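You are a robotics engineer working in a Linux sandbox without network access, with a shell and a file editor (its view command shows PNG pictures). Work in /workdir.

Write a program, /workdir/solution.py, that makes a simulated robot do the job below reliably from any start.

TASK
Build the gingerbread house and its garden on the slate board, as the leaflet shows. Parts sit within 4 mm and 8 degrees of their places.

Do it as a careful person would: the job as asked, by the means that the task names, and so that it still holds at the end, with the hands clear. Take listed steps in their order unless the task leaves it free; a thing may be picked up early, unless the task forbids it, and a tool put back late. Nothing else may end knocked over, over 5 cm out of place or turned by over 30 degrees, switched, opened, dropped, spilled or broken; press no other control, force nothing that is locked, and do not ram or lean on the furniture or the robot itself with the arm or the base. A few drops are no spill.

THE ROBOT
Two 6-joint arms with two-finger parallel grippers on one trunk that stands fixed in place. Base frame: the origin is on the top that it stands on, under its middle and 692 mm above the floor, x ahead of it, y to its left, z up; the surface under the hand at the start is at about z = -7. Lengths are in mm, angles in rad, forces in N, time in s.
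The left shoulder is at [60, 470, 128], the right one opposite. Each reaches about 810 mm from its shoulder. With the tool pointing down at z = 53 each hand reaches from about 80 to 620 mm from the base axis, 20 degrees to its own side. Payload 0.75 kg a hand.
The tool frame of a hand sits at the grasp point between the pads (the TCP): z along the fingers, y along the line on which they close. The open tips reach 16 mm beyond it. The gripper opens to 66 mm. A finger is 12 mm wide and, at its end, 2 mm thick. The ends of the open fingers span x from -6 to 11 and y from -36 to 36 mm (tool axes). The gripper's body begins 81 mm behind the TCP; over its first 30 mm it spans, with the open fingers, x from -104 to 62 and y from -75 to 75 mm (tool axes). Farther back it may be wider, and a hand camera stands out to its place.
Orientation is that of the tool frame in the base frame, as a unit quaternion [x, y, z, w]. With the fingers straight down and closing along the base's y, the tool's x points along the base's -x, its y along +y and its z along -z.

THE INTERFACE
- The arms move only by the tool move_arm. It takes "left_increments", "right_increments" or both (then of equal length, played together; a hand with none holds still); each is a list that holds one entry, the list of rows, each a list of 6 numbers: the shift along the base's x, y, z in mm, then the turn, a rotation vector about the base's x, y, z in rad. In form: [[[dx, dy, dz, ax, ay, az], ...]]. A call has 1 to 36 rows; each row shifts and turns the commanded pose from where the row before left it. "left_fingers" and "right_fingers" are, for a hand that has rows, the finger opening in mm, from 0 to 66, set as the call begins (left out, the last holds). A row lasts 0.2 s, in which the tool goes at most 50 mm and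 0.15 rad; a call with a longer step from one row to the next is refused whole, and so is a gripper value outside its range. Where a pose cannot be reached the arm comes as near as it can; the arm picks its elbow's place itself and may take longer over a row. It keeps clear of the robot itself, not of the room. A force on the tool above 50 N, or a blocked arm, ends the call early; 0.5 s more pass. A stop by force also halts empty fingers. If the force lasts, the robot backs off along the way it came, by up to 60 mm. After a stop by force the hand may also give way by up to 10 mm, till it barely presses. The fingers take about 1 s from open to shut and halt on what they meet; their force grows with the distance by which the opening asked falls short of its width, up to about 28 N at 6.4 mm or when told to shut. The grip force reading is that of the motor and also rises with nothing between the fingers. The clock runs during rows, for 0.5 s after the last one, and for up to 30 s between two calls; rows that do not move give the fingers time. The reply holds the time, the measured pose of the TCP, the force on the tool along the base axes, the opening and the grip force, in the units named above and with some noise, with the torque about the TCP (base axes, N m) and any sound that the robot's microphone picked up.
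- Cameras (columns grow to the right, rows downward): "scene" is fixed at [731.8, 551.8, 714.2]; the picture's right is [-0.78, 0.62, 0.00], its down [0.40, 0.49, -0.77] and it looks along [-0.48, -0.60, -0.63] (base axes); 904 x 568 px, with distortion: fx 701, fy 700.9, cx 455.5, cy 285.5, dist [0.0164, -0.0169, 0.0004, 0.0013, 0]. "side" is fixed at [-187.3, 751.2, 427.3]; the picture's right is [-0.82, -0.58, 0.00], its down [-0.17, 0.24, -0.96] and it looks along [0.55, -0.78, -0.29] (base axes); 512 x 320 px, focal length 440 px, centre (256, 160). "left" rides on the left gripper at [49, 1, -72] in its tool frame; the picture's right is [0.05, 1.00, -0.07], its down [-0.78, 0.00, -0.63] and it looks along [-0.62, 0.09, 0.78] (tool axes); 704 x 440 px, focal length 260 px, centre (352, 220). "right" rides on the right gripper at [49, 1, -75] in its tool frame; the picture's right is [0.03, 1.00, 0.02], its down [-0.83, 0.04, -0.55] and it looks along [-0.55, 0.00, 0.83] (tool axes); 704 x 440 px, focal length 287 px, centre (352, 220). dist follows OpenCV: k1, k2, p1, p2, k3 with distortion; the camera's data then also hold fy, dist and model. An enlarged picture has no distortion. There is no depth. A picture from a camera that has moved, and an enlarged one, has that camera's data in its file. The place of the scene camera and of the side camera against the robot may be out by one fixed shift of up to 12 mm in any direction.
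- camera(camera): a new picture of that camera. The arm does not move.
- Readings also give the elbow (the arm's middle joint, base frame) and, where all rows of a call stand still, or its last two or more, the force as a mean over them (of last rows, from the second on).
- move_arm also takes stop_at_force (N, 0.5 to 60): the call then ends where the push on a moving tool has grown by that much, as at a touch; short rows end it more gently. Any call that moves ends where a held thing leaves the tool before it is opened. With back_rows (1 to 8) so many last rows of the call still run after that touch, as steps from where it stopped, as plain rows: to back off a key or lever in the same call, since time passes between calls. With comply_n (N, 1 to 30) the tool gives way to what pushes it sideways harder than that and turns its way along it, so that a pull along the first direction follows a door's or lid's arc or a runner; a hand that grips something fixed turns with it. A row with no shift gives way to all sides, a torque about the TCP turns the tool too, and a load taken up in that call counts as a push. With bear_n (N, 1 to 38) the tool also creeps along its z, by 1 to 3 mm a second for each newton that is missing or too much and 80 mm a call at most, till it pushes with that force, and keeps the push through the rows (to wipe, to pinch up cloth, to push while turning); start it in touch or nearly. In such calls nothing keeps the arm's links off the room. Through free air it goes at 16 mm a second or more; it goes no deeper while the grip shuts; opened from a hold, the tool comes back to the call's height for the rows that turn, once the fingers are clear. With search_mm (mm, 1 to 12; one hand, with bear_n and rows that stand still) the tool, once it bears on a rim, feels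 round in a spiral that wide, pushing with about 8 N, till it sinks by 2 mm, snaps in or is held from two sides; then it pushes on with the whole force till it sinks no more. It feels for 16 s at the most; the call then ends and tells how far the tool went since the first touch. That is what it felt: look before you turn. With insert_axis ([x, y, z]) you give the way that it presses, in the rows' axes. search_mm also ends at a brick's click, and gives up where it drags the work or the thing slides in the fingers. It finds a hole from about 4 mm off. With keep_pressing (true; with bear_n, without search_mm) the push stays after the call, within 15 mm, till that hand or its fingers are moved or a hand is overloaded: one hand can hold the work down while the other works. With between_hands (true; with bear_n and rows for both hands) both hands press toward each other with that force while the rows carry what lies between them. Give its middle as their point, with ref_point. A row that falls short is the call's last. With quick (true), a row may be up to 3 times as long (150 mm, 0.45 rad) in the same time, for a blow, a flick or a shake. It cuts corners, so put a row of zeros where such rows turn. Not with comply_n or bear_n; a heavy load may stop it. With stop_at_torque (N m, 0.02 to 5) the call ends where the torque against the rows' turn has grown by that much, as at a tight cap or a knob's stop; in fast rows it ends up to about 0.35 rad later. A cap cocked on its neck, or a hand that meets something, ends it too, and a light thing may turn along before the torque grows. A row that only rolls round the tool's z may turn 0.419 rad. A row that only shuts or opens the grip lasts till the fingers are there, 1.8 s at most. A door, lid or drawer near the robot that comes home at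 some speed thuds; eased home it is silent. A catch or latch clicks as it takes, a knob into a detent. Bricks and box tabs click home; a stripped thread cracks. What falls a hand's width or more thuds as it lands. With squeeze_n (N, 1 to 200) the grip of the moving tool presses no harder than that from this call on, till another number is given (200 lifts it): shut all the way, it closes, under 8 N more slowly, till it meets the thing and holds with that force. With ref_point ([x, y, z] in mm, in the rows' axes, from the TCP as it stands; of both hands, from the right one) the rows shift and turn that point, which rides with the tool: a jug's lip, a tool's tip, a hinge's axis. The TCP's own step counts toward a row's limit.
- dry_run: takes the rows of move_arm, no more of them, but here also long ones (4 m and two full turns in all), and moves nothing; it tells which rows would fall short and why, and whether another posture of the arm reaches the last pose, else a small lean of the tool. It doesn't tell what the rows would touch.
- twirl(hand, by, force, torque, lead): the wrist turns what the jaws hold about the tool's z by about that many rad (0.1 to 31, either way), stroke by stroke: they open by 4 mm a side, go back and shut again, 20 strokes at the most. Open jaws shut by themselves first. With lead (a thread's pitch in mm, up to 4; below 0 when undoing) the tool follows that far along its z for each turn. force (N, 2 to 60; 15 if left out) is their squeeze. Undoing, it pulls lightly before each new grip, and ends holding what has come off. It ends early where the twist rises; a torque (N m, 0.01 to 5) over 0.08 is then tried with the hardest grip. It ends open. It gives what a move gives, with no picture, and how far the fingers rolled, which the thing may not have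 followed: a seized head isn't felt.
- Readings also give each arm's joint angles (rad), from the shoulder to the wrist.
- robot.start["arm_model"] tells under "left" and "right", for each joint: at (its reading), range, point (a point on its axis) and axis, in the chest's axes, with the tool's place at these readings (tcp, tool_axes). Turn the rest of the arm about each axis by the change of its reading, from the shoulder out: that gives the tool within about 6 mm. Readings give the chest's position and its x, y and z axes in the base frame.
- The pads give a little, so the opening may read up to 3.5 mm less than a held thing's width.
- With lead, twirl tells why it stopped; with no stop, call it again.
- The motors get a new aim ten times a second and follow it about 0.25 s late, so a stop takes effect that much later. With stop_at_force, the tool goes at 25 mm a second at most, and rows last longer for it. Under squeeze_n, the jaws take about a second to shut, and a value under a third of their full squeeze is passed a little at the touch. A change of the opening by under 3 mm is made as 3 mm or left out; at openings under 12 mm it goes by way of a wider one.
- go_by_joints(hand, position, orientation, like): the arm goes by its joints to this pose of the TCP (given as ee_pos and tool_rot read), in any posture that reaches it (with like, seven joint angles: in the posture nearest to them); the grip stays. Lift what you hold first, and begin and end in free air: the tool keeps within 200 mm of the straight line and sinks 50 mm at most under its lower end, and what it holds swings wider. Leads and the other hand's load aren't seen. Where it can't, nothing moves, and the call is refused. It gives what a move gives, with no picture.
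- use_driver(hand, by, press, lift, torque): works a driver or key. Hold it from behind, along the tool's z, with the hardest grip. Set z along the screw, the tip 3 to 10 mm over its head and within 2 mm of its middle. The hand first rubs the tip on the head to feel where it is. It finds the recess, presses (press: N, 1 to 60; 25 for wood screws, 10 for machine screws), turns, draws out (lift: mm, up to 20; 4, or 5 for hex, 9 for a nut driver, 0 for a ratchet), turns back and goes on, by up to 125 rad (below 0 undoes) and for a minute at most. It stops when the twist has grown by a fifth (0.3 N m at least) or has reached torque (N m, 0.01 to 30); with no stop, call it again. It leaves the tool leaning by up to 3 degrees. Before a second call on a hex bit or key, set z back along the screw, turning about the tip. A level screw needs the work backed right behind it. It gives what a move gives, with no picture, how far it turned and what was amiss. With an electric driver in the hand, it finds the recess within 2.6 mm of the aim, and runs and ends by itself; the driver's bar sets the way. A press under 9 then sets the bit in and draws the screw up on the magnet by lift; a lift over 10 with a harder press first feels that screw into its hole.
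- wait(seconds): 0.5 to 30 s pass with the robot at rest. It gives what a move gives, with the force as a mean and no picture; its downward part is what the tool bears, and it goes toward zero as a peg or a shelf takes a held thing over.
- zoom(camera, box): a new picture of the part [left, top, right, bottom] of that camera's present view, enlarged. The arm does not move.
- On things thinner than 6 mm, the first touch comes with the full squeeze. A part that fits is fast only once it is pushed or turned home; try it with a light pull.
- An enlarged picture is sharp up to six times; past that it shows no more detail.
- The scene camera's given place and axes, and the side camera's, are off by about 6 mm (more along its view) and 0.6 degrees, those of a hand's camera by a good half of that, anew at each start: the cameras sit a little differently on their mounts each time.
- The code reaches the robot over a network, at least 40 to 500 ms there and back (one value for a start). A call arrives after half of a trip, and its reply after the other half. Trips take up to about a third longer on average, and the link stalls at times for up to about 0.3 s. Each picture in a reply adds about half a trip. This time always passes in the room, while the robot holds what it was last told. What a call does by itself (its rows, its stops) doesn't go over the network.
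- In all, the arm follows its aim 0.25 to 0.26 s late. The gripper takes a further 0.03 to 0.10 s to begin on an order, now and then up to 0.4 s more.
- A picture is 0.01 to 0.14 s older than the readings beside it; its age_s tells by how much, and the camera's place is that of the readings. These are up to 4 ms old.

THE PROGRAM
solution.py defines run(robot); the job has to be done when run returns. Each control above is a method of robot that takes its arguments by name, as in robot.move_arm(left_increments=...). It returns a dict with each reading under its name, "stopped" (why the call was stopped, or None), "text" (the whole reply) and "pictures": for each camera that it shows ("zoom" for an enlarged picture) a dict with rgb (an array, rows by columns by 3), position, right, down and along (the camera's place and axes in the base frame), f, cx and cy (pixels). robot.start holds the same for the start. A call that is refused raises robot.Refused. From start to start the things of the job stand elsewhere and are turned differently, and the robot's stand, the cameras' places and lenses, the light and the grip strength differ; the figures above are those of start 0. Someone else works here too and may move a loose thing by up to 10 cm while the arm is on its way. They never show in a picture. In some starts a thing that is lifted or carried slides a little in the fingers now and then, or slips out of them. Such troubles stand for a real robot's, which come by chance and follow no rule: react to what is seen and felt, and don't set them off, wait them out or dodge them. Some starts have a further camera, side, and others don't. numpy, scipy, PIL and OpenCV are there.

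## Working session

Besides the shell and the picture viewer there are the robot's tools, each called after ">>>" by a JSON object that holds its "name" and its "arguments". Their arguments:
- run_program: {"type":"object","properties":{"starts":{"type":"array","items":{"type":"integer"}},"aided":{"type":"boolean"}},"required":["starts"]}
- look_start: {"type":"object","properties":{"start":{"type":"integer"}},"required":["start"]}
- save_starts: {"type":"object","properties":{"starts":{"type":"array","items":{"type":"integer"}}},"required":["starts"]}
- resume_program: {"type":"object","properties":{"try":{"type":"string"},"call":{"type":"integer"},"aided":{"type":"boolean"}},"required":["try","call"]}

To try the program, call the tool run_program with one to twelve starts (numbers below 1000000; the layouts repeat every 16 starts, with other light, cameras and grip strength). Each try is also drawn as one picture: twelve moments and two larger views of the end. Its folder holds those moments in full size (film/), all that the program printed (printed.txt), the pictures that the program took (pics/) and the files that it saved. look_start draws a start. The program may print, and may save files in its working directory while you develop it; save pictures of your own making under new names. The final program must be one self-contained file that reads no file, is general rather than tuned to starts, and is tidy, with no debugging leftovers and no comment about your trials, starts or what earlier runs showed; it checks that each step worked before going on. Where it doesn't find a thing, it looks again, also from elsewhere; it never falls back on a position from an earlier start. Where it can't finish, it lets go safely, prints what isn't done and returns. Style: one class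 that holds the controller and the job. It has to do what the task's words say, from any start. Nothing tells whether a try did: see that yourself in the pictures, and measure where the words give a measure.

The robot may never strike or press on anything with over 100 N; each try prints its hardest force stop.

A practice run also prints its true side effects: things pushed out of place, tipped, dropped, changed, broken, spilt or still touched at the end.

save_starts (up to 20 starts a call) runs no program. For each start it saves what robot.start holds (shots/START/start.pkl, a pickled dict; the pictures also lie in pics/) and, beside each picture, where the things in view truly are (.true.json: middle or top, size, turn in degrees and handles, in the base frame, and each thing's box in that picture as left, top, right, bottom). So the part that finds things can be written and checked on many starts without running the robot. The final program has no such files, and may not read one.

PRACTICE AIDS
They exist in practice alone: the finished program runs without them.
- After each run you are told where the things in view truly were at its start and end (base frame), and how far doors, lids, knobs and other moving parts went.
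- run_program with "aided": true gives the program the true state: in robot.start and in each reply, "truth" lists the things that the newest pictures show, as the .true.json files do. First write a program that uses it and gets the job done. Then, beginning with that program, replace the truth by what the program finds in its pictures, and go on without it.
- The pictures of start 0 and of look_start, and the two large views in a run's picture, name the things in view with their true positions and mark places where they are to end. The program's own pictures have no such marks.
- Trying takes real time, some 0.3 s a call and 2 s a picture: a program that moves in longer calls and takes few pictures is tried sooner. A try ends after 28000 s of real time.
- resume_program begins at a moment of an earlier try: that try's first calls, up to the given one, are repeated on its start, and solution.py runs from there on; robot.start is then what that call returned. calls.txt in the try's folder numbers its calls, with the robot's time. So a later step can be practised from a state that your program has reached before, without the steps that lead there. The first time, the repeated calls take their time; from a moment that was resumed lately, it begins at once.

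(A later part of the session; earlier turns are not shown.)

```bash
cd /workdir && cat dev/dbg.py; cat tmp/ed.py; cat tmp/lg.sh; cat tmp/mont.py
```

```text
"""logging wrapper for practice runs"""
import os,sys,time,pickle,traceback,copy; sys.path[:0]=['/workdir/dev','/workdir/tmp']
from off import *
def gs(b,g):
    p=carry(g,PAD)/b.scale; return '%d,%d/%d%s'%(round(p[0]),round(p[2]),round(np.degrees(np.arctan2(-g[0,2],-g[2,2]))),'' if g[1,1]>0 else 'f')
def sd(v): return np.r_[v[:3],np.degrees(v[3:])]
class Spy:
    def __init__(s,r): s.r=r; s.start=r.start; s.Refused=r.Refused; s.n=0; s.last=r.start; s.truth=[]
    def __getattr__(s,k):
        def f(**a):
            s.n+=1; out=getattr(s.r,k)(**a)
            if 't' in out: s.last=out
            if out.get('truth'): s.truth=out['truth']+s.truth[:60]
            return out
        return f
class Dev(Builder):
    def __init__(s,robot):
        s.f=open('log.txt','w'); s.moves=[]; s.t0=time.time(); super().__init__(Spy(robot))
    def say(s,*a): print('%4d %5.0f %4.0f'%(s.robot.n,s.robot.last['t'],time.process_time()),*a,file=s.f,flush=True)
    def __getstate__(s): return {k:v for k,v in s.__dict__.items() if k not in('f','robot','moves','quiet')}
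    def dump(s,tag,extra=None):
        import gzip; pickle.dump((s,extra),gzip.open('st_%04d_%s.gz'%(s.robot.n,tag),'wb',1))
    def rows_for(s,arm,way):
        arm.dbg=dict(q0=arm.q,goal=way[-1],effort0=arm.effort,lead=arm.lead.copy()); return super().rows_for(arm,way)
    def play(s,moves,*t,**o):
        try: super().play(moves,*t,**o)
        except RuntimeError: s.say('HALT',s.robot.last['text'][:300].split('\nt:')[0]); raise
        finally:
            who=sys._getframe(1).f_code.co_name
            for a,rows in moves:
                s.moves.append(dict(getattr(a,'dbg',{}),n=s.robot.n,who=who,arm=a.name,q=a.q,cmd=solve_joints(inverse(a.shoulder)@a.command),effort=a.effort,touch=t,rows=len(rows),F=s.robot.last[a.name+'_ft_force'],held=a.held and a.held.kind))
                if who!='steer': s.say(' ',who,a.name,len(rows),'gap',a.gap,*(['q',np.array2string(a.q,precision=2)] if len(rows)>1 else []))
    def steer(s,arm,tool,*a,**k):
        d=step_between(s.tool(arm),tool); r=super().steer(arm,tool,*a,**k)
        s.say('   ',sys._getframe(1).f_code.co_name,arm.name[0],d[:3],'left',sd(r),'P %.1f'%s.pressure(arm)); return r
    def snap(s,*a,**k):
        p=super().snap(*a,**k)
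        if p: p.n=s.robot.n
        return p
    def fuse(s,pics,things):
        before={id(t):s.middle(t) for t in things}; tr=super().fuse(pics,things)
        if s.quiet is not None: s.quiet.append((pics,things))
        elif s.room is not None and sys._getframe(1).f_code.co_name!='fuse_each': s.report(pics,things,before)
        return tr
    def report(s,pics,things,before):
        s.say('    fuse',''.join(p.camera.name[0] for p in pics),' '.join('%s%s:%d/%.2f/%.1f'%(t.kind[:2],'*' if t.arm else '',t.shown,t.matched,length(s.middle(t)-before[id(t)])) for t in things if t.shown),*[sd(s.state[t.index]) for t in things if t.arm])
        for p in pics: cv2.imwrite('v%04d%s.jpg'%(p.n,p.camera.name[0]),draw(s,p,things,k=1.5),[1,80])
    def read_rack(s,rack,parts,pics):
        r=super().read_rack(rack,parts,pics); s.say('read_rack',rack.kind,int(r),[p.kind[:2] for p in sorted(parts,key=lambda p:p.seat[1,3])]); return r
    def carry_out(s,p):
        G=s.grips(p.part.shape).poses
        s.say('PLAN',p.part.kind,'->',p.place.kind,'%.1f'%p.cost,'room',[r is s.room for r in s.rooms].index(True),[(a.name,gs(s,G[g])) for a,g in p.chain],sd(step_between(np.eye(4),p.end))); s.dump('plan')
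        super().carry_out(p)
        s.say('DONE',p.part.kind,sd(step_between(np.eye(4),inverse(s.site(p.place))@s.pose(p.part))),'misfit %.2f'%s.misfit(p.part,s.site(p.place)),'scale %.4f'%s.scale)
    def overview(s):
        P=super().overview(); Q=[copy.copy(p) for p in P]
        for p in Q: p.rgb=cv2.imencode('.jpg',p.rgb.round().astype(np.uint8),[1,98,cv2.IMWRITE_JPEG_SAMPLING_FACTOR,cv2.IMWRITE_JPEG_SAMPLING_FACTOR_444])[1]; p.tones=None
        s.dump('overview',Q); return P
    def inspect(s,p):
        s.say('INSPECT',p.kind,'%.2f'%s.misfit(p,s.site(p.place))); super().inspect(p); s.say('INSPECTED',p.place and sd(step_between(np.eye(4),inverse(s.site(p.place))@s.pose(p))),p.astray)
    def survey(s):
        super().survey(); s.say('SURVEY leaflet %.1f'%s.leaflet.matched,s.leaflet.fit[4:]*(57.3,100),'rest',s.knows(s.rest),'candy',s.knows(s.candy) and s.middle(s.candy))
    def look(s,*a):
        seats=[(t,t.seat,s.pose(t)) for t in s.things]; s.quiet=[]; P=super().look(*a); pics,things=s.quiet[-1]; s.quiet=None
        for t,seat,pose in seats:
            if t.seat is not seat: s.say('JUMP',t.kind,sd(step_between(np.eye(4),inverse(pose@shift(t.pivot))@s.pose(t)@shift(t.pivot))))
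        for p in pics: p.pose=s.lens_pose(p.camera,p.q)
        s.report(pics,things,{id(t):carry(pose,t.shape.middle*s.scale) for t,_,pose in seats}); return P
    quiet=None
def run(robot,cls=Dev,most=4):
    import sol
    b=cls(robot); count=[0]
    def told(text):
        b.say('TOLD',text); print(b.robot.n,text[:90])
        if text.startswith('Trouble'):
            b.dump('trouble'); count[0]+=1
            if count[0]>=most: raise KeyError('too many troubles')
    sol.print=told
    try: b.build(); b.finish()
    except Exception: b.say(traceback.format_exc()); print(traceback.format_exc()[-100:])
    finally:
        pickle.dump(b.moves,open('moves.pkl','wb')); b.dump('end'); print('real %.0f cpu %.0f calls %d open %d'%(time.time()-b.t0,time.process_time(),b.robot.n,len(b.open_places())))
def pictures(b):
    for p in b.extra: p.rgb=cv2.imdecode(p.rgb,1).astype(np.float32); p.tones=tones(p.rgb)
    return b.extra
def state(run,n):
    import gzip; fs=sorted(glob.glob(f'/workdir/runs/{run}/st_*.gz')); f=[x for x in fs if int(x.split('st_')[-1][:4])<=n][-1]
    b,x=pickle.load(gzip.open(f)); b.__class__=Builder; b.extra=x; return b
def moves(run): return pickle.load(open(f'/workdir/runs/{run}/moves.pkl','rb'))
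def resurvey(run,n=0):
    """state right after an overview (the first at or after call n), with its pictures"""
    import gzip; f=[x for x in sorted(glob.glob(f'/workdir/runs/{run}/st_*overview.gz')) if int(x.split('st_')[-1][:4])>=n][0]
    b,x=pickle.load(gzip.open(f)); b.__class__=Builder; b.extra=x; P=pictures(b); b.overview=lambda:P; b.study_rack=lambda r:None; return b,P
def sub(f,a,b):
    f='/workdir/'+f; s=open(f).read(); assert s.count(a)>=1,(f,a[:80]); open(f,'w').write(s.replace(a,b,1))
def method(f,name,new):
    """replace (or delete) a whole def"""
    import re
    f='/workdir/'+f; s=open(f).read(); m=re.search(r'^( *)def '+name+r'\(',s,re.M); assert m,name
    ind=len(m.group(1)); e=re.compile(r'\n+ {0,%d}[^ \n]'%ind).search(s,m.end()); end=e.start() if e else len(s.rstrip('\n'))
    open(f,'w').write(s[:m.start()]+new.strip('\n')+s[end:] if new else s[:m.start()].rstrip('\n')+s[end:])
#!/bin/sh
# lg.sh run from to [grep]
awk -v a=$2 -v b=$3 '$1>=a && $1<=b' /workdir/runs/$1/log.txt | grep -E "${4:-.}" | sed -E 's/^ *([0-9]+) +[0-9]+ +[0-9]+ +/\1 /; s/  +/ /g; s/\[ /[/g; s/ \]/]/g' | cut -c1-${W:-170}
import cv2, numpy as np, sys
def mont(files, out, cols=2, scale=1.0, labels=None):
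    ims=[cv2.imread(f) if isinstance(f,str) else f for f in files]
    ims=[cv2.resize(i,None,fx=scale,fy=scale,interpolation=cv2.INTER_AREA if scale<1 else cv2.INTER_CUBIC) for i in ims]
    h=max(i.shape[0] for i in ims); w=max(i.shape[1] for i in ims)
    rows=(len(ims)+cols-1)//cols
    M=np.zeros((rows*h,cols*w,3),np.uint8)
    for k,i in enumerate(ims):
        if i.ndim==2: i=cv2.cvtColor(i,cv2.COLOR_GRAY2BGR)
        r,c=divmod(k,cols); M[r*h:r*h+i.shape[0],c*w:c*w+i.shape[1]]=i
        l=labels[k] if labels else (files[k][-28:] if isinstance(files[k],str) else str(k))
        cv2.putText(M,l,(c*w+4,r*h+14),0,0.45,(0,255,255),1)
    cv2.imwrite(out,M)
if __name__=='__main__':
    mont(sys.argv[4:],sys.argv[1],int(sys.argv[2]),float(sys.argv[3]))
```

>>> {"name": "run_program", "arguments": {"starts": [113,116,120,127]}}

```text
start 113: the program ran to its end; ended at 862 s after 682 calls; force stops 0; side effects: none; picture: runs/016_start113/film.png
truly, at the start (base frame, mm): slate board middle [323.0, 74.0, 3.0], turned -96.0 degrees; gingerbread side wall middle [269.0, 426.0, 49.0], turned 109.0 degrees; gingerbread side wall middle [312.0, 440.0, 49.0], turned 109.0 degrees; gingerbread gable middle [439.0, 483.0, 78.0], turned 109.0 degrees; gingerbread gable middle [482.0, 497.0, 78.0], turned 109.0 degrees; gingerbread lower tree half middle [304.0, -214.0, 51.0], turned 94.0 degrees; gingerbread lower tree half middle [387.0, -208.0, 51.0], turned -86.0 degrees; gingerbread upper tree half middle [346.0, -211.0, 51.0], turned -86.0 degrees; gingerbread upper tree half middle [429.0, -205.0, 51.0], turned 94.0 degrees; gingerbread fence middle [179.0, -223.0, 28.0], turned 94.0 degrees; gingerbread fence middle [221.0, -220.0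, 28.0], turned 94.0 degrees; gingerbread toadstool middle [262.0, -217.0, 32.0], turned 94.0 degrees; gingerbread roof panel middle [354.0, 454.0, 53.0], turned 109.0 degrees; gingerbread roof panel middle [397.0, 468.0, 53.0], turned 109.0 degrees; candy stick middle [358.0, -346.0, -1.0], turned 20.0 degrees; narrow biscuit rack middle [304.0, -214.0, 7.0], turned -86.0 degrees
truly, at the end (base frame, mm): slate board middle [323.0, 75.0, 3.0], turned -96.0 degrees; gingerbread side wall middle [360.0, 20.0, 45.0], turned -6.0 degrees; gingerbread side wall middle [370.0, 120.0, 45.0], turned 174.0 degrees; gingerbread gable middle [310.0, 76.0, 74.0], turned 84.0 degrees; gingerbread gable middle [419.0, 65.0, 74.0], turned -96.0 degrees; gingerbread lower tree half middle [280.0, 194.0, 47.0], turned 84.0 degrees; gingerbread lower tree half middle [257.0, -34.0, 47.0], turned -96.0 degrees; gingerbread upper tree half middle [257.0, -34.0, 47.0], turned 174.0 degrees; gingerbread upper tree half middle [280.0, 194.0, 47.0], turned -6.0 degrees; gingerbread fence middle [218.0, 157.0, 24.0], turned 84.0 degrees; gingerbread fence middle [203.0, 16.0, 24.0], turned 84.0 degrees; gingerbread toadstool middle [263.0, 125.0, 28.0], turned 84.0 degrees; gingerbread roof panel middle [366.0, 107.0, 114.0], turned 174.0 degrees; gingerbread roof panel middle [363.0, 35.0, 114.0], turned 174.0 degrees; candy stick middle [364.0, 71.0, 151.0], turned -6.0 degrees; stick rest middle [340.0, -295.0, 5.0], turned -84.0 degrees
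645 Trouble: a part that was in its place has shifted
682 All parts are in their places.
real 976 cpu 76 calls 682 open 0

start 116: the program ran to its end; ended at 1058 s after 625 calls; force stops 0; side effects: none; picture: runs/016_start116/film.png
truly, at the start (base frame, mm): slate board middle [245.0, 96.0, 1.0], turned 98.0 degrees; gingerbread side wall middle [345.0, 401.0, 47.0], turned -73.0 degrees; gingerbread side wall middle [260.0, 376.0, 47.0], turned 107.0 degrees; gingerbread gable middle [387.0, 414.0, 75.0], turned 107.0 degrees; gingerbread gable middle [430.0, 426.0, 75.0], turned 107.0 degrees; gingerbread lower tree half middle [399.0, -222.0, 49.0], turned 89.0 degrees; gingerbread lower tree half middle [358.0, -221.0, 49.0], turned 89.0 degrees; gingerbread upper tree half middle [316.0, -220.0, 49.0], turned 89.0 degrees; gingerbread upper tree half middle [440.0, -222.0, 49.0], turned 89.0 degrees; gingerbread fence middle [193.0, -218.0, 26.0], turned 89.0 degrees; gingerbread fence middle [234.0, -219.0, 26.0], turned 89.0 degrees; gingerbread toadstool middle [275.0, -219.0, 30.0], turned 89.0 degrees; gingerbread roof panel middle [302.0, 388.0, 51.0], turned 107.0 degrees; gingerbread roof panel middle [217.0, 363.0, 51.0], turned -73.0 degrees; candy stick middle [216.0, -344.0, -3.0], turned -31.0 degrees; wide biscuit rack middle [323.0, 395.0, 5.0], turned -73.0 degrees
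truly, at the end (base frame, mm): slate board middle [245.0, 96.0, 1.0], turned 98.0 degrees; gingerbread side wall middle [210.0, 41.0, 43.0], turned -172.0 degrees; gingerbread side wall middle [197.0, 140.0, 43.0], turned -172.0 degrees; gingerbread gable middle [151.0, 83.0, 71.0], turned -82.0 degrees; gingerbread gable middle [257.0, 98.0, 71.0], turned 98.0 degrees; gingerbread lower tree half middle [314.0, -9.0, 45.0], turned 98.0 degrees; gingerbread lower tree half middle [283.0, 215.0, 45.0], turned 98.0 degrees; gingerbread upper tree half middle [283.0, 215.0, 45.0], turned -173.0 degrees; gingerbread upper tree half middle [314.0, -9.0, 45.0], turned 8.0 degrees; gingerbread fence middle [346.0, 180.0, 22.0], turned -82.0 degrees; gingerbread fence middle [365.0, 41.0, 22.0], turned -82.0 degrees; gingerbread toadstool middle [314.0, 62.0, 26.0], turned -82.0 degrees; gingerbread roof panel middle [208.0, 55.0, 110.0], turned -172.0 degrees; gingerbread roof panel middle [197.0, 125.0, 110.0], turned -172.0 degrees; candy stick middle [216.0, -344.0, -3.0], turned -31.0 degrees
577 Trouble: no candy stick can be got at
607 Trouble: the board was not found
619 Trouble: no clear way for the left arm
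625 Trouble: no clear way for the left arm
troubles')
                       ^^^^^^^^^^^^^^^^^^^^^^^^^^^^^^^^^^^
KeyError: 'too many troubles'

real 1092 cpu 81 calls 625 open 1

start 120: the program ran to its end; ended at 761 s after 521 calls; force stops 0; side effects: ginger gable is still touched; picture: runs/016_start120/film.png
truly, at the start (base frame, mm): slate board middle [431.0, 82.0, 1.0], turned -94.0 degrees; gingerbread side wall middle [370.0, 395.0, 47.0], turned -112.0 degrees; gingerbread side wall middle [329.0, 411.0, 47.0], turned -112.0 degrees; gingerbread gable middle [411.0, 379.0, 75.0], turned 68.0 degrees; gingerbread gable middle [452.0, 363.0, 75.0], turned 68.0 degrees; gingerbread lower tree half middle [453.0, -176.0, 49.0], turned -89.0 degrees; gingerbread lower tree half middle [412.0, -177.0, 49.0], turned 91.0 degrees; gingerbread upper tree half middle [371.0, -178.0, 49.0], turned -89.0 degrees; gingerbread upper tree half middle [494.0, -175.0, 49.0], turned 92.0 degrees; gingerbread fence middle [249.0, -181.0, 27.0], turned 91.0 degrees; gingerbread fence middle [290.0, -180.0, 27.0], turned 91.0 degrees; gingerbread toadstool middle [330.0, -179.0, 30.0], turned 91.0 degrees; gingerbread roof panel middle [288.0, 428.0, 51.0], turned -112.0 degrees; gingerbread roof panel middle [247.0, 444.0, 51.0], turned -112.0 degrees; candy stick middle [153.0, -81.0, -2.0], turned 71.0 degrees; narrow biscuit rack middle [371.0, -178.0, 6.0], turned -89.0 degrees
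truly, at the end (base frame, mm): slate board middle [432.0, 84.0, 1.0], turned -94.0 degrees; gingerbread side wall middle [473.0, 74.0, 10.0], turned -4.0 degrees; gingerbread side wall middle [492.0, 183.0, 10.0], turned -16.0 degrees; gingerbread gable middle [411.0, 379.0, 75.0], turned 68.0 degrees; gingerbread gable middle [450.0, 361.0, 116.0], turned -113.0 degrees; gingerbread lower tree half middle [372.0, -24.0, 45.0], turned -94.0 degrees; gingerbread lower tree half middle [385.0, 201.0, 45.0], turned 86.0 degrees; gingerbread upper tree half middle [372.0, -24.0, 45.0], turned -3.0 degrees; gingerbread upper tree half middle [384.0, 202.0, 45.0], turned -3.0 degrees; gingerbread fence middle [317.0, 22.0, 22.0], turned 86.0 degrees; gingerbread fence middle [325.0, 161.0, 22.0], turned -94.0 degrees; gingerbread toadstool middle [371.0, 132.0, 26.0], turned 86.0 degrees; gingerbread roof panel middle [288.0, 428.0, 51.0], turned -112.0 degrees; gingerbread roof panel middle [247.0, 444.0, 51.0], turned -112.0 degrees; candy stick middle [153.0, -81.0, -2.0], turned 71.0 degrees; wide biscuit rack middle [350.0, 403.0, 6.0], turned -112.0 degrees
455 Trouble: the gable stuck
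484 Trouble: the gable stuck
508 Trouble: the gable and its place were not both seen
521 Trouble: the gable and its place were not both seen
troubles')
                       ^^^^^^^^^^^^^^^^^^^^^^^^^^^^^^^^^^^
KeyError: 'too many troubles'

real 869 cpu 77 calls 521 open 6

start 127: the program ran to its end; ended at 920 s after 746 calls; force stops 0; side effects: none; picture: runs/016_start127/film.png
truly, at the start (base frame, mm): slate board middle [318.0, 66.0, 0.0], turned -6.0 degrees; gingerbread side wall middle [403.0, 369.0, 46.0], turned 106.0 degrees; gingerbread side wall middle [445.0, 381.0, 46.0], turned 106.0 degrees; gingerbread gable middle [488.0, 393.0, 74.0], turned 106.0 degrees; gingerbread gable middle [530.0, 405.0, 74.0], turned 106.0 degrees; gingerbread lower tree half middle [379.0, -215.0, 48.0], turned -84.0 degrees; gingerbread lower tree half middle [339.0, -220.0, 48.0], turned -84.0 degrees; gingerbread upper tree half middle [298.0, -224.0, 48.0], turned -84.0 degrees; gingerbread upper tree half middle [257.0, -229.0, 48.0], turned -84.0 degrees; gingerbread fence middle [135.0, -243.0, 25.0], turned 96.0 degrees; gingerbread fence middle [176.0, -238.0, 25.0], turned 96.0 degrees; gingerbread toadstool middle [217.0, -233.0, 29.0], turned 97.0 degrees; gingerbread roof panel middle [318.0, 345.0, 50.0], turned 106.0 degrees; gingerbread roof panel middle [361.0, 357.0, 50.0], turned 106.0 degrees; candy stick middle [250.0, -454.0, -3.0], turned 31.0 degrees; wide biscuit rack middle [424.0, 375.0, 5.0], turned -74.0 degrees
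truly, at the end (base frame, mm): slate board middle [319.0, 66.0, 0.0], turned -6.0 degrees; gingerbread side wall middle [371.0, 102.0, 42.0], turned -96.0 degrees; gingerbread side wall middle [274.0, 112.0, 42.0], turned 84.0 degrees; gingerbread gable middle [329.0, 159.0, 70.0], turned 174.0 degrees; gingerbread gable middle [317.0, 54.0, 70.0], turned 174.0 degrees; gingerbread lower tree half middle [201.0, 25.0, 44.0], turned -6.0 degrees; gingerbread lower tree half middle [425.0, 2.0, 44.0], turned 174.0 degrees; gingerbread upper tree half middle [201.0, 25.0, 44.0], turned -96.0 degrees; gingerbread upper tree half middle [424.0, 2.0, 44.0], turned 84.0 degrees; gingerbread fence middle [377.0, -51.0, 21.0], turned 174.0 degrees; gingerbread fence middle [239.0, -36.0, 21.0], turned 174.0 degrees; gingerbread toadstool middle [270.0, 8.0, 25.0], turned 174.0 degrees; gingerbread roof panel middle [288.0, 107.0, 109.0], turned -96.0 degrees; gingerbread roof panel middle [358.0, 104.0, 109.0], turned 84.0 degrees; candy stick middle [323.0, 107.0, 146.0], turned 84.0 degrees; stick rest middle [224.0, -368.0, 5.0], turned 92.0 degrees
617 Trouble: the candy stick did not go in
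658 Trouble: the candy stick did not go in
678 Trouble: a part that was in its place has shifted
746 All parts are in their places.
real 1079 cpu 89 calls 746 open 0
```

View /workdir/runs/016_start113/film.png

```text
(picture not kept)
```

```bash
cd /workdir; cp dev/sol.py dev/sol_016.py; for r in 113 116 120 127; do echo == $r; tmp/lg.sh 016_start$r 0 9999 'PLAN|DONE|JUMP|TOLD|INSPECT|SURVEY|HALT' | cut -c1-130; done
```

```text
== 113
40 SURVEY leaflet 21.2 [21.4 114.5] rest True candy [359.6 -350.9 -0.6]
40 PLAN toadstool -> toadstool 0.7 room 0 [('right', '-11,35/-30')] [0. 0. 0. 0. 0. 180.]
79 DONE toadstool [0.2 0. 0.8 -0.2 0. 0.5] misfit 0.21 scale 1.0432
79 PLAN fence -> fence 0.9 room 0 [('right', '-11,26/0')] [0. 0. 0. 0. 0. 180.]
113 DONE fence [-0.4 0.1 0.4 -0.3 0. -0.2] misfit 0.15 scale 1.0434
113 PLAN fence -> fence 1.5 room 0 [('right', '-11,26/-20')] [0. 0. 0. 0. 0. 180.]
160 DONE fence [-0.3 0.4 0.9 0.2 -0.1 0.2] misfit 0.25 scale 1.0442
160 PLAN lower tree half -> lower tree half 0.2 room 0 [('right', '-10,66/-10')] [0. 0. 0. 0. 0. 180.]
194 DONE lower tree half [-0.3 -0.2 0.4 -0.3 0. 0.5] misfit 0.11 scale 1.0438
194 PLAN lower tree half -> lower tree half 0.6 room 0 [('right', '-10,66/-40')] [0. 0. 0. 0. 0. 180.]
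233 DONE lower tree half [-0.1 -0.3 0.4 0.4 -0.1 0.8] misfit 0.18 scale 1.0437
233 PLAN upper tree half -> upper tree half 1.3 room 0 [('right', '-14,43/-20f')] [0. 0. 0. 0. 0. 0.]
281 DONE upper tree half [0.1 0.3 0.4 -0. 0. -0.1] misfit 0.13 scale 1.0435
281 PLAN upper tree half -> upper tree half 4.0 room 0 [('right', '0,79/-20f'), ('left', '16,12/40')] [0. 0. 9. 0. 0. 0.]
349 DONE upper tree half [0.2 -1. 0.8 0.2 -0. 0.1] misfit 0.33 scale 1.0436
349 PLAN side wall -> side wall 0.1 room 0 [('left', '0,64/0f')] [0. 0. 0. 0. 0. 180.]
382 JUMP board [-0.8 -0.3 0.8 0. 0.1 -0.1]
387 DONE side wall [0.9 0.1 0.3 -0.1 -0.1 -0.1] misfit 0.24 scale 1.0436
387 PLAN side wall -> side wall 0.1 room 0 [('left', '0,64/-20f')] [0. 0. 0. 0. 0. 0.]
421 DONE side wall [-0.3 -0.3 0.5 0.1 0. 0.] misfit 0.16 scale 1.0436
421 PLAN gable -> gable 0.1 room 0 [('left', '0,112/10f')] [0. 0. 0. 0. 0. 180.]
467 DONE gable [-0.2 0.3 0.6 -0. 0.1 -0.2] misfit 0.18 scale 1.0435
467 PLAN gable -> gable 0.2 room 0 [('left', '0,112/-30f')] [0. 0. 0. 0. 0. 0.]
501 JUMP side wall [-0.4 -1. 0.9 -1. 1.4 0.9]
511 JUMP side wall [0.2 0.5 0.4 1.5 -1.1 -0.6]
516 DONE gable [-0.2 0.6 0.3 0.1 0.1 0.3] misfit 0.13 scale 1.0436
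516 PLAN roof panel -> roof panel 0.0 room 0 [('left', '0,80/0f')] [0. 0. 1. 0. -1.6 180.]
545 JUMP side wall [1.5 1. 0.5 3.8 -0. -0.1]
545 JUMP gable [1.2 1.5 2.1 -0.3 -0.7 0.4]
550 DONE roof panel [1.1 -0.4 1. 0.2 -0.2 0.] misfit 0.37 scale 1.0436
550 PLAN roof panel -> roof panel 1.8 room 0 [('left', '0,80/30f')] [0. 0. 1. 14. 0. 0.]
574 JUMP side wall [-0.4 3.1 -3.6 -2.5 -0.8 0.1]
579 JUMP roof panel [1.3 -1. 1.2 -1.6 -0.1 0.8]
584 DONE roof panel [1.1 -1.6 0.2 0.4 0. 0.] misfit 0.54 scale 1.0436
584 INSPECT roof panel 0.78
591 INSPECTED [1.4 -1.2 0.7 -0.1 -0.3 -0.9] False
591 PLAN candy stick -> candy stick 6.7 room 0 [('right', '30,10/0'), ('left', '0,10/-60')] [0. 0. 0. 0. 0. 0.]
645 JUMP roof panel [-2.4 4.2 -9.3 3.4 0.5 -0.3]
645 TOLD Trouble: a part that was in its place has shifted
646 INSPECT roof panel 2.10
649 JUMP upper tree half [-2. 0. -2.2 -0.3 1.2 2.8]
652 INSPECTED [2.5 -0.3 -1.1 -0.1 0.2 -0.2] False
652 PLAN candy stick -> candy stick 2.8 room 0 [('left', '0,10/-60')] [0. 0. 0. 0. 0. 0.]
658 JUMP roof panel [-0.8 0.9 -0.9 -0.5 0.1 -0.]
680 DONE candy stick [0.1 -0.6 0.2 0.4 0.2 -0.1] misfit 0.17 scale 1.0435
682 TOLD All parts are in their places.
== 116
36 SURVEY leaflet 29.0 [24.4 108.4] rest True candy [219.4 -342.8 -1.]
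36 PLAN toadstool -> toadstool 0.6 room 0 [('right', '0,35/20')] [0. 0. 0. 0. 0. 180.]
70 DONE toadstool [0.2 -0. 0.4 0. 0.1 -0.3] misfit 0.12 scale 1.0327
70 PLAN fence -> fence 1.2 room 0 [('right', '11,26/10')] [0. 0. 0. 0. 0. 180.]
105 DONE fence [-0.7 0.1 0.2 -0.1 0. -0.1] misfit 0.18 scale 1.0328
105 PLAN fence -> fence 2.1 room 0 [('left', '11,26/30')] [0. 0. 0. 0. 0. 180.]
142 DONE fence [0.4 0.2 0.7 0.2 -0.3 0.2] misfit 0.19 scale 1.0330
142 PLAN lower tree half -> lower tree half 0.3 room 0 [('right', '-10,66/-10')] [0. 0. 0. 0. 0. 0.]
179 DONE lower tree half [0.6 0.1 0.6 -0.1 -0.1 0.3] misfit 0.20 scale 1.0332
179 PLAN lower tree half -> lower tree half 0.9 room 0 [('right', '-9,66/-60')] [0. 0. 0. 0. 0. 0.]
225 DONE lower tree half [0.6 0.4 1.7 -0.9 0. -0.2] misfit 0.53 scale 1.0325
225 PLAN upper tree half -> upper tree half 1.4 room 0 [('right', '-14,43/-20f')] [0. 0. 0. 0. 0. 180.]
249 JUMP toadstool [-1.5 1.7 1.2 3.3 1.8 0.2]
259 JUMP lower tree half [0.2 -0.1 1.7 0.6 -0.4 -0.1]
268 JUMP fence [-0.1 0.5 1.8 0.7 -0.2 0.2]
279 DONE upper tree half [-0.5 -1.1 1.7 -0.6 0.1 0.2] misfit 0.47 scale 1.0325
279 PLAN upper tree half -> upper tree half 2.9 room 0 [('left', '0,79/70f')] [0. 0. 18. 0. 0. 0.]
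340 DONE upper tree half [-0.1 0.1 0.6 0.2 0.1 -0.7] misfit 0.15 scale 1.0321
340 PLAN side wall -> side wall 0.1 room 0 [('left', '0,64/-10f')] [0. 0. 0. 0. 0. 0.]
363 JUMP upper tree half [0.9 0.6 -2.1 4.7 0. -4.1]
374 DONE side wall [-0.4 -0.1 0. -0.1 -0.1 0.1] misfit 0.12 scale 1.0319
374 INSPECT upper tree half 0.95
381 INSPECTED [-0.1 0.1 0.5 -0.2 0.1 -1.3] False
381 PLAN side wall -> side wall 0.7 room 0 [('left', '0,64/-20f')] [0. 0. 0. 0. 0. 180.]
414 DONE side wall [0. -0.1 0. 0.4 -0. 0.2] misfit 0.10 scale 1.0318
414 PLAN gable -> gable 0.1 room 0 [('left', '0,112/0')] [0. 0. 0. 0. 0. 180.]
462 DONE gable [-0.2 -0.1 0.5 -0.1 0.1 0.] misfit 0.13 scale 1.0314
462 PLAN gable -> gable 0.3 room 0 [('left', '0,112/30f')] [0. 0. 0. 0. 0. 0.]
495 JUMP side wall [-2.2 -1.7 -0.8 -0.1 0.9 -0.7]
509 JUMP side wall [0.5 1.1 0.5 0.3 0.3 0.2]
509 DONE gable [-0.4 -0. 0.5 -0.2 -0.1 0.2] misfit 0.19 scale 1.0313
509 PLAN roof panel -> roof panel 0.1 room 0 [('left', '0,80/-10f')] [0. 0. 1. 0. -1.6 180.]
543 DONE roof panel [0.7 -0.7 0.2 0.1 -0.2 0.] misfit 0.24 scale 1.0314
543 PLAN roof panel -> roof panel 2.0 room 0 [('left', '0,80/-20f')] [0. 0. 1. 0. -21.9 178.7]
567 JUMP roof panel [2.2 -0.5 0.4 0.3 -0.2 0.4]
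577 DONE roof panel [1.9 -1.3 1.7 -0. -0.2 0.5] misfit 0.69 scale 1.0313
577 TOLD Trouble: no candy stick can be got at
607 TOLD Trouble: the board was not found
619 TOLD Trouble: no clear way for the left arm
625 TOLD Trouble: no clear way for the left arm
== 120
40 SURVEY leaflet 17.7 [15.8 115.2] rest True candy [158.6 -76.9 -2.5]
40 PLAN toadstool -> toadstool 0.7 room 0 [('right', '-11,35/-40f')] [0. 0. 0. 0. 0. 180.]
74 DONE toadstool [-0.4 -0.9 1.1 -0.1 -0. -0.] misfit 0.36 scale 1.0212
74 PLAN fence -> fence 1.0 room 0 [('right', '-11,26/0')] [0. 0. 0. 0. 0. 180.]
99 JUMP board [-2.1 -0.7 0.3 -0. 0.1 0.1]
110 DONE fence [-0.4 0.2 0. 0. 0. 0.] misfit 0.11 scale 1.0206
110 PLAN fence -> fence 1.8 room 0 [('left', '11,26/30')] [0. 0. 0. 0. 0. 0.]
144 DONE fence [0.1 -0.7 0. 0.5 -0.2 -0.1] misfit 0.21 scale 1.0210
144 PLAN lower tree half -> lower tree half 0.3 room 0 [('right', '-10,66/-10')] [0. 0. 0. 0. 0. 180.]
178 JUMP board [-0.8 -0.1 0.2 -0. 0. -0.1]
183 DONE lower tree half [-0.6 0.4 0.7 0.9 -0. 0.2] misfit 0.25 scale 1.0212
183 PLAN lower tree half -> lower tree half 4.1 room 0 [('right', '11,43/30'), ('left', '-9,66/-30f')] [0. 0. 0. 0. 0. 180.]
235 DONE lower tree half [-1. -0.5 0.1 1.7 -0.1 -1.] misfit 0.53 scale 1.0212
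235 PLAN upper tree half -> upper tree half 1.6 room 0 [('right', '14,43/20')] [0. 0. 0. 0. 0. 180.]
284 DONE upper tree half [1. 1.2 0.8 0. -0. 0.6] misfit 0.42 scale 1.0209
284 PLAN upper tree half -> upper tree half 3.8 room 1 [('right', '-14,43/-30'), ('left', '16,12/30')] [0. 0. 9. 0. 0. 0.]
347 DONE upper tree half [0. -0.2 0.4 -0.1 -0.2 0.2] misfit 0.11 scale 1.0209
347 PLAN side wall -> side wall 0.2 room 0 [('left', '0,64/20')] [0. 0. 0. 0. 0. 180.]
390 DONE side wall [0.6 1.1 0.3 0.1 0.1 -0.1] misfit 0.31 scale 1.0211
390 PLAN side wall -> side wall 0.8 room 0 [('left', '34,64/30f')] [0. 0. 0. 0. 0. 180.]
426 DONE side wall [-0. -0.4 0.5 -0. -0. -0.] misfit 0.16 scale 1.0212
426 PLAN gable -> gable 0.2 room 0 [('left', '0,112/-20')] [0. 0. 0. 0. 0. 0.]
432 JUMP gable [-1. 1.9 -0. 0.5 0.3 1.]
449 JUMP gable [-1.2 0.7 -0.7 1.6 1.3 2.1]
455 TOLD Trouble: the gable stuck
458 PLAN gable -> gable 0.5 room 0 [('left', '0,112/-20')] [0. 0. 0. 0. 0. 0.]
463 JUMP upper tree half [-0.9 1.8 -1.5 -1.4 0.1 3.1]
463 JUMP gable [1.9 -0. -0.1 -0.4 6.7 0.5]
468 JUMP upper tree half [0.5 1.5 -0. -0.3 0.7 0.1]
484 TOLD Trouble: the gable stuck
489 INSPECT upper tree half 1.13
495 INSPECTED [-1.7 2.3 0.1 -0.2 0.1 1.9] True
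495 PLAN gable -> slot 0.2 room 0 [('left', '0,112/-30')] [0. 0. 0. 0. 0. 180.]
508 TOLD Trouble: the gable and its place were not both seen
508 PLAN gable -> slot 0.6 room 0 [('left', '0,112/-30')] [0. 0. 0. 0. 0. 180.]
521 TOLD Trouble: the gable and its place were not both seen
== 127
40 SURVEY leaflet 29.1 [31.8 102.2] rest True candy [249.9 -455.3 -1.3]
40 PLAN toadstool -> toadstool 0.7 room 0 [('right', '0,35/0')] [0. 0. 0. 0. 0. 180.]
72 DONE toadstool [0.2 -0.6 0.7 -1.6 -0.1 0.8] misfit 0.23 scale 1.0193
72 PLAN fence -> fence 0.9 room 0 [('right', '11,26/0')] [0. 0. 0. 0. 0. 180.]
111 DONE fence [0.5 0.2 0.9 -0.8 -0.1 0.1] misfit 0.27 scale 1.0196
111 PLAN fence -> fence 1.0 room 0 [('right', '11,26/0')] [0. 0. 0. 0. 0. 180.]
146 DONE fence [0.1 -0.1 0.6 -0.5 -0. 0.3] misfit 0.14 scale 1.0198
146 PLAN lower tree half -> lower tree half 0.3 room 0 [('right', '10,66/0')] [0. 0. 0. 0. 0. 180.]
181 DONE lower tree half [-0. -0.1 0.8 0.1 -0.1 0.] misfit 0.19 scale 1.0200
181 PLAN lower tree half -> lower tree half 0.4 room 0 [('right', '-9,66/-30f')] [0. 0. 0. 0. 0. 0.]
216 DONE lower tree half [0.4 -0. 0.5 -0.4 0.1 -0.5] misfit 0.17 scale 1.0208
216 PLAN upper tree half -> upper tree half 1.8 room 0 [('right', '0,79/0')] [0. 0. 18. 0. 0. 0.]
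260 DONE upper tree half [-0.1 0.5 0.4 0.2 0.1 0.6] misfit 0.13 scale 1.0209
260 PLAN upper tree half -> upper tree half 1.4 room 0 [('right', '14,43/20')] [0. 0. 0. 0. 0. 180.]
307 DONE upper tree half [-0. 0.7 0.4 -0.1 -0.2 -0.1] misfit 0.21 scale 1.0210
307 PLAN side wall -> side wall 0.2 room 0 [('left', '0,64/-20f')] [0. 0. 0. 0. 0. 180.]
341 DONE side wall [0. -0.1 0.6 0.1 0.1 -0.2] misfit 0.17 scale 1.0210
341 PLAN side wall -> side wall 0.7 room 0 [('left', '0,64/20')] [0. 0. 0. 0. 0. 0.]
376 DONE side wall [-0.2 0.2 0.6 0.1 0.3 -0.1] misfit 0.16 scale 1.0212
376 PLAN gable -> gable 0.1 room 0 [('left', '0,112/0f')] [0. 0. 0. 0. 0. 180.]
424 DONE gable [0.3 -0.7 -0. -0.6 -0.1 -0.2] misfit 0.08 scale 1.0211
424 PLAN gable -> gable 0.1 room 0 [('left', '0,112/10f')] [0. 0. 0. 0. 0. 180.]
473 DONE gable [-0.7 -0.2 0.3 -0.2 -0. -0.6] misfit 0.21 scale 1.0213
473 PLAN roof panel -> roof panel 0.0 room 0 [('left', '0,80/0f')] [0. 0. 1. 1. 0. 0.]
506 JUMP side wall [-1. -2.3 7.2 10.3 -0.7 0.1]
506 DONE roof panel [0.9 -1. 0.6 -0.4 0.2 -0.1] misfit 0.35 scale 1.0214
506 PLAN roof panel -> roof panel 1.5 room 0 [('left', '0,80/-10')] [0. 0. 1. 14. 0. 0.]
530 JUMP upper tree half [0.9 1.9 2.3 -0. -0.3 0.1]
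530 JUMP side wall [2.3 2.8 2.5 -0. -1.6 1.4]
537 JUMP gable [-1. 1.9 0.8 0.5 -0.2 -0.3]
537 JUMP gable [-5.1 -0. 4.2 0.4 0.9 0.4]
545 DONE roof panel [0.9 -2. -0.2 -0.1 0. -0.1] misfit 0.54 scale 1.0217
545 INSPECT upper tree half 0.90
548 JUMP gable [5.2 0.2 -3.8 0.1 -1. -0.5]
551 JUMP roof panel [1.8 3.5 -0.1 -2. 0.1 -2.9]
551 INSPECTED [0.1 0.6 0.4 -0. -0.1 -0.2] False
551 PLAN candy stick -> candy stick 7.6 room 0 [('right', '0,10/-10'), ('left', '30,10/60')] [0. 0. 0. 0. 0. 0.]
617 TOLD Trouble: the candy stick did not go in
619 PLAN candy stick -> candy stick 3.3 room 0 [('left', '30,9/60')] [0. 0. 0. 0. 0. 0.]
658 TOLD Trouble: the candy stick did not go in
660 PLAN candy stick -> candy stick 3.7 room 0 [('left', '30,9/60')] [0. 0. 0. 0. 0. 0.]
670 JUMP roof panel [-0.5 -0.6 0.9 -0. 0. 0.2]
678 TOLD Trouble: a part that was in its place has shifted
680 INSPECT roof panel 0.76
686 INSPECTED [1.9 -1.7 0.4 0.1 0.5 -0.3] False
686 PLAN candy stick -> candy stick 8.6 room 0 [('left', '30,9/60'), ('right', '-30,9/-60f'), ('left', '15,9/0')] [0. 0. 0. 0. 0. 
744 DONE candy stick [0.1 0.2 0.6 0.1 0.1 -0.5] misfit 0.15 scale 1.0216
746 TOLD All parts are in their places.
```

```bash
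cd /workdir && tmp/lg.sh 016_start120 426 490; ls runs/016_start120/ | grep -E '^v04[3-8]' | tr '\n' ' '
```

```text
426 fuse rl bo:169/0.97/0.3 lo:4/0.50/0.3 up:44/0.91/0.3 si:451/0.88/0.6
426 DONE side wall [-0. -0.4 0.5 -0. -0. -0.] misfit 0.16 scale 1.0212
426 PLAN gable -> gable 0.2 room 0 [('left', '0,112/-20')] [0. 0. 0. 0. 0. 0.]
427 travel left 21 gap 14.4 q [-0.33 0.35 1.32 0.07 1.57 -2.91]
428 set_fingers left 1 gap 65.6
429 fuse l wi:127/0.62/1.4 ga:193/0.76/1.6 ga:111/0.69/1.4
430 set_fingers left 1 gap 17.8
431 travel left 14 gap 17.8 q [-0.49 0.15 1.62 0.38 1.38 -1.75]
432 JUMP gable [-1. 1.9 -0. 0.5 0.3 1.]
432 fuse l wi:113/0.87/0.6 ga:126/0.98/1.5 ga:85/0.69/0.7
433 grasp l [0.1 2.6 -8.1] left [0.5 0.8 0.5 0. -0. -0.2] P -1.2
434 grasp l [3. 8.5 -22.1] left [0.7 -0.6 1.2 0.1 -0.3 -0.1] P -0.7
435 settle l [1.6 2. -6.3] left [0.6 -0.3 0.6 0.1 -0.2 -0.1] P -0.6
436 set_fingers left 1 gap 5.6
437 set_fingers left 1 gap 5.6
438 grasp l [0. 0. 6.] left [-0. 0.1 0.9 0.1 0.1 -0.3] P -9.5
439 grasp l [-0. 0.1 31.2] left [-0.9 1.1 0.6 0.2 0.1 -0.1] P -9.8
440 travel left 25 gap 5.6 q [-0.73 0.45 0.97 -0.27 1.46 0.88]
441 travel right 28 gap 66.0 q [1.18 0.21 1.64 -0.47 0.67 0.88]
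444 fuse rls bo:359/0.74/0.2 to:65/0.65/0.2 lo:129/0.52/0.3 lo:16/0.81/0.2 up:248/0.56/0.2 up:131/0.87/0.2 si:213/0.70/0.2 si:404/0.79/0.3 ga*:319/0.66/1.0 [0.7 -0.1 -0.1
445 set_down l [-0.9 3.3 -9.9] left [-0.4 0.2 -2.4 0.8 -0.1 -0.1] P -8.7
446 set_down l [-0.4 0.2 -9.4] left [0.1 0.6 -1.2 0.2 0. -0.2] P -0.6
447 set_down l [0.1 0.6 -7.2] left [0.4 0.6 -1. -0.2 -0.1 -0.2] P -5.2
449 JUMP gable [-1.2 0.7 -0.7 1.6 1.3 2.1]
449 fuse rl bo:242/0.86/0.2 to:66/0.39/0.2 lo:62/0.92/0.1 lo:17/0.88/0.2 up:141/0.89/0.1 up:131/0.62/0.2 si:113/0.86/0.2 si:353/0.81/0.2 ga*:227/0.81/2.9 [-0.2 0.6 0.9 -0
450 settle l [-0. -0.3 -1.2] left [-0. -0.3 1. -0.1 -0.2 0.] P -0.7
451 pressure_after l [-0. -0.3 -4.5] left [1.7 -1. -2.6 0.2 -0. 0.2] P -6.9
452 pressure_after l [1.7 -1. -6.1] left [0.9 -0.5 -2.8 0.2 -0. 0.] P 2.0
453 pressure_after l [0.9 -0.5 -2.8] left [0.3 -0. 1.5 -0.1 -0.4 0.] P 0.1
454 pressure_after l [0.3 -0. -7.4] left [1. -0.7 -8.1 0.5 0.7 -0.3] P -4.7
455 pressure_after l [1. -0.7 -8.1] left [1. 1.3 -6.7 1. 0.2 -0.1] P 5.8
455 TOLD Trouble: the gable stuck
456 back_off l [0. 0. 6.] left [-0.3 -0.1 0.1 0.1 -0. 0.] P -2.6
457 back_off l [-0.3 -0.1 14.1] left [-0.5 0.1 3. -0.3 -0.3 0.2] P -0.8
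458 back_off l [-0.5 0.1 28.] left [-0.9 0.1 3.2 -0.3 -0.2 0.] P -0.8
458 PLAN gable -> gable 0.5 room 0 [('left', '0,112/-20')] [0. 0. 0. 0. 0. 0.]
459 travel left 3 gap 5.6 q [-0.72 0.45 0.97 -0.29 1.47 0.91]
460 travel right 6 gap 66.0 q [1.31 0.55 0.99 -0.52 1.26 1.36]
463 JUMP upper tree half [-0.9 1.8 -1.5 -1.4 0.1 3.1]
463 JUMP gable [1.9 -0. -0.1 -0.4 6.7 0.5]
463 fuse rls bo:370/0.64/0.1 to:49/0.80/0.1 lo:182/0.62/0.2 lo:67/0.82/0.1 up:244/0.55/0.1 up:62/0.84/3.3 si:178/0.10/0.1 si:410/0.26/0.1 ga*:360/0.77/3.2 [-0. 0.2 0.3 -0
464 set_down l [0.2 2.7 -8.9] left [0.5 -0.3 -1.1 -0.1 0.2 0.1] P -8.8
465 set_down l [0.5 -0.3 -8.1] left [0.3 0.8 1.9 0.4 -0.1 0.2] P -1.0
466 set_down l [0.3 0.8 -4.1] left [-0.3 -0.9 0.7 -0.2 -0. 0.] P -5.5
468 JUMP upper tree half [0.5 1.5 -0. -0.3 0.7 0.1]
468 fuse rl bo:170/0.79/0.0 to:49/0.53/0.0 lo:114/0.93/0.0 lo:68/0.65/0.0 up:147/0.87/0.0 up:53/0.94/2.0 si:88/0.16/0.0 si:408/0.17/0.0 ga*:260/0.83/0.8 [-0.3 0.1 0.7 -0.
469 pressure_after l [0. -1.3 -6.4] left [0.9 -0.2 1. -0. -0.2 0.] P -0.9
470 pressure_after l [0.9 -0.2 -2.5] left [1.2 -0.3 1.1 -0. -0.2 0.1] P -1.2
471 pressure_after l [1.2 -0.3 -7.9] left [-0.5 0.3 2.3 -0.1 -0.2 -0.1] P -0.5
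472 pressure_after l [-0.5 0.3 -6.6] left [0. -0.2 0.2 0. -0.1 -0.2] P -8.6
473 pressure_after l [0. -0.2 -8.8] left [0.6 0.4 3.4 -0. -0.1 -0.2] P -1.0
474 set_down l [0.6 0.4 -0.6] left [1.2 0.8 0.2 0. -0.3 0.] P -1.2
476 fuse rl bo:175/0.85/0.1 to:49/0.61/0.1 lo:93/0.95/0.1 lo:65/0.68/0.1 up:113/0.96/0.1 up:56/0.95/0.2 si:46/0.11/0.1 si:302/0.05/0.1 ga*:200/0.69/0.8 [-0.3 -0.1 0.6 0.4
477 settle l [1.2 0.6 -0.4] left [1.7 0.7 1. -0.1 -0.1 0.3] P -0.6
478 settle l [1.7 0.7 1.] left [0.6 0.8 0.6 0.1 -0. 0.1] P -5.8
479 pressure_after l [0.6 0.8 -4.9] left [0.7 0.1 2.5 -0.2 -0.3 -0.1] P 0.3
480 pressure_after l [0.7 0.1 -1.] left [0.6 0.3 0.8 -0.1 -0.2 0.1] P -5.2
481 pressure_after l [0.6 0.3 -7.1] left [0.5 0.1 3.1 -0.2 -0.2 -0.1] P -0.9
482 pressure_after l [0.5 0.1 -4.8] left [1.1 0.6 3.2 -0.1 -0.4 0.1] P 0.1
483 pressure_after l [1.1 0.6 -4.8] left [-0.5 1.8 -3.5 0.8 -0.2 -0.3] P 3.7
484 pressure_after l [-0.5 1.8 -3.5] left [-1. 1.1 -2.3 0.6 0. -0.3] P 3.6
484 TOLD Trouble: the gable stuck
485 back_off l [0. 0. 6.] left [0.1 -1.2 -0.3 -0.3 0.1 -0.] P -8.0
486 back_off l [0.1 -1.2 13.7] left [-0.3 -0.1 -0.8 -0.1 0.1 -0.] P -8.3
487 back_off l [-0.3 -0.1 24.2] left [0.8 -0.9 -0.5 -0.2 0. 0.2] P -8.1
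488 back_off l [0.8 -0.9 24.5] left [0.2 0.3 -2.7 0.3 0.4 0.] P -7.8
489 back_off l [0.2 0.3 22.3] left [-0.3 0.1 2.8 -0.2 0. -0.] P -0.8
489 INSPECT upper tree half 1.13
490 travel right 12 gap 66.0 q [1.28 0.78 1.03 -0.59 0.79 0.43]
v0432l.jpg v0442r.jpg v0443l.jpg v0444s.jpg v0448r.jpg v0449l.jpg v0461r.jpg v0462l.jpg v0463s.jpg v0467r.jpg v0468l.jpg v0475r.jpg v0476l.jpg 
```

```bash
cd /workdir/runs/016_start120 && python3 ../../tmp/mont.py ../../tmp/a.png 2 0.7 v0442r.jpg v0443l.jpg v0448r.jpg v0449l.jpg v0461r.jpg v0463s.jpg
```

```text
(no output)
```

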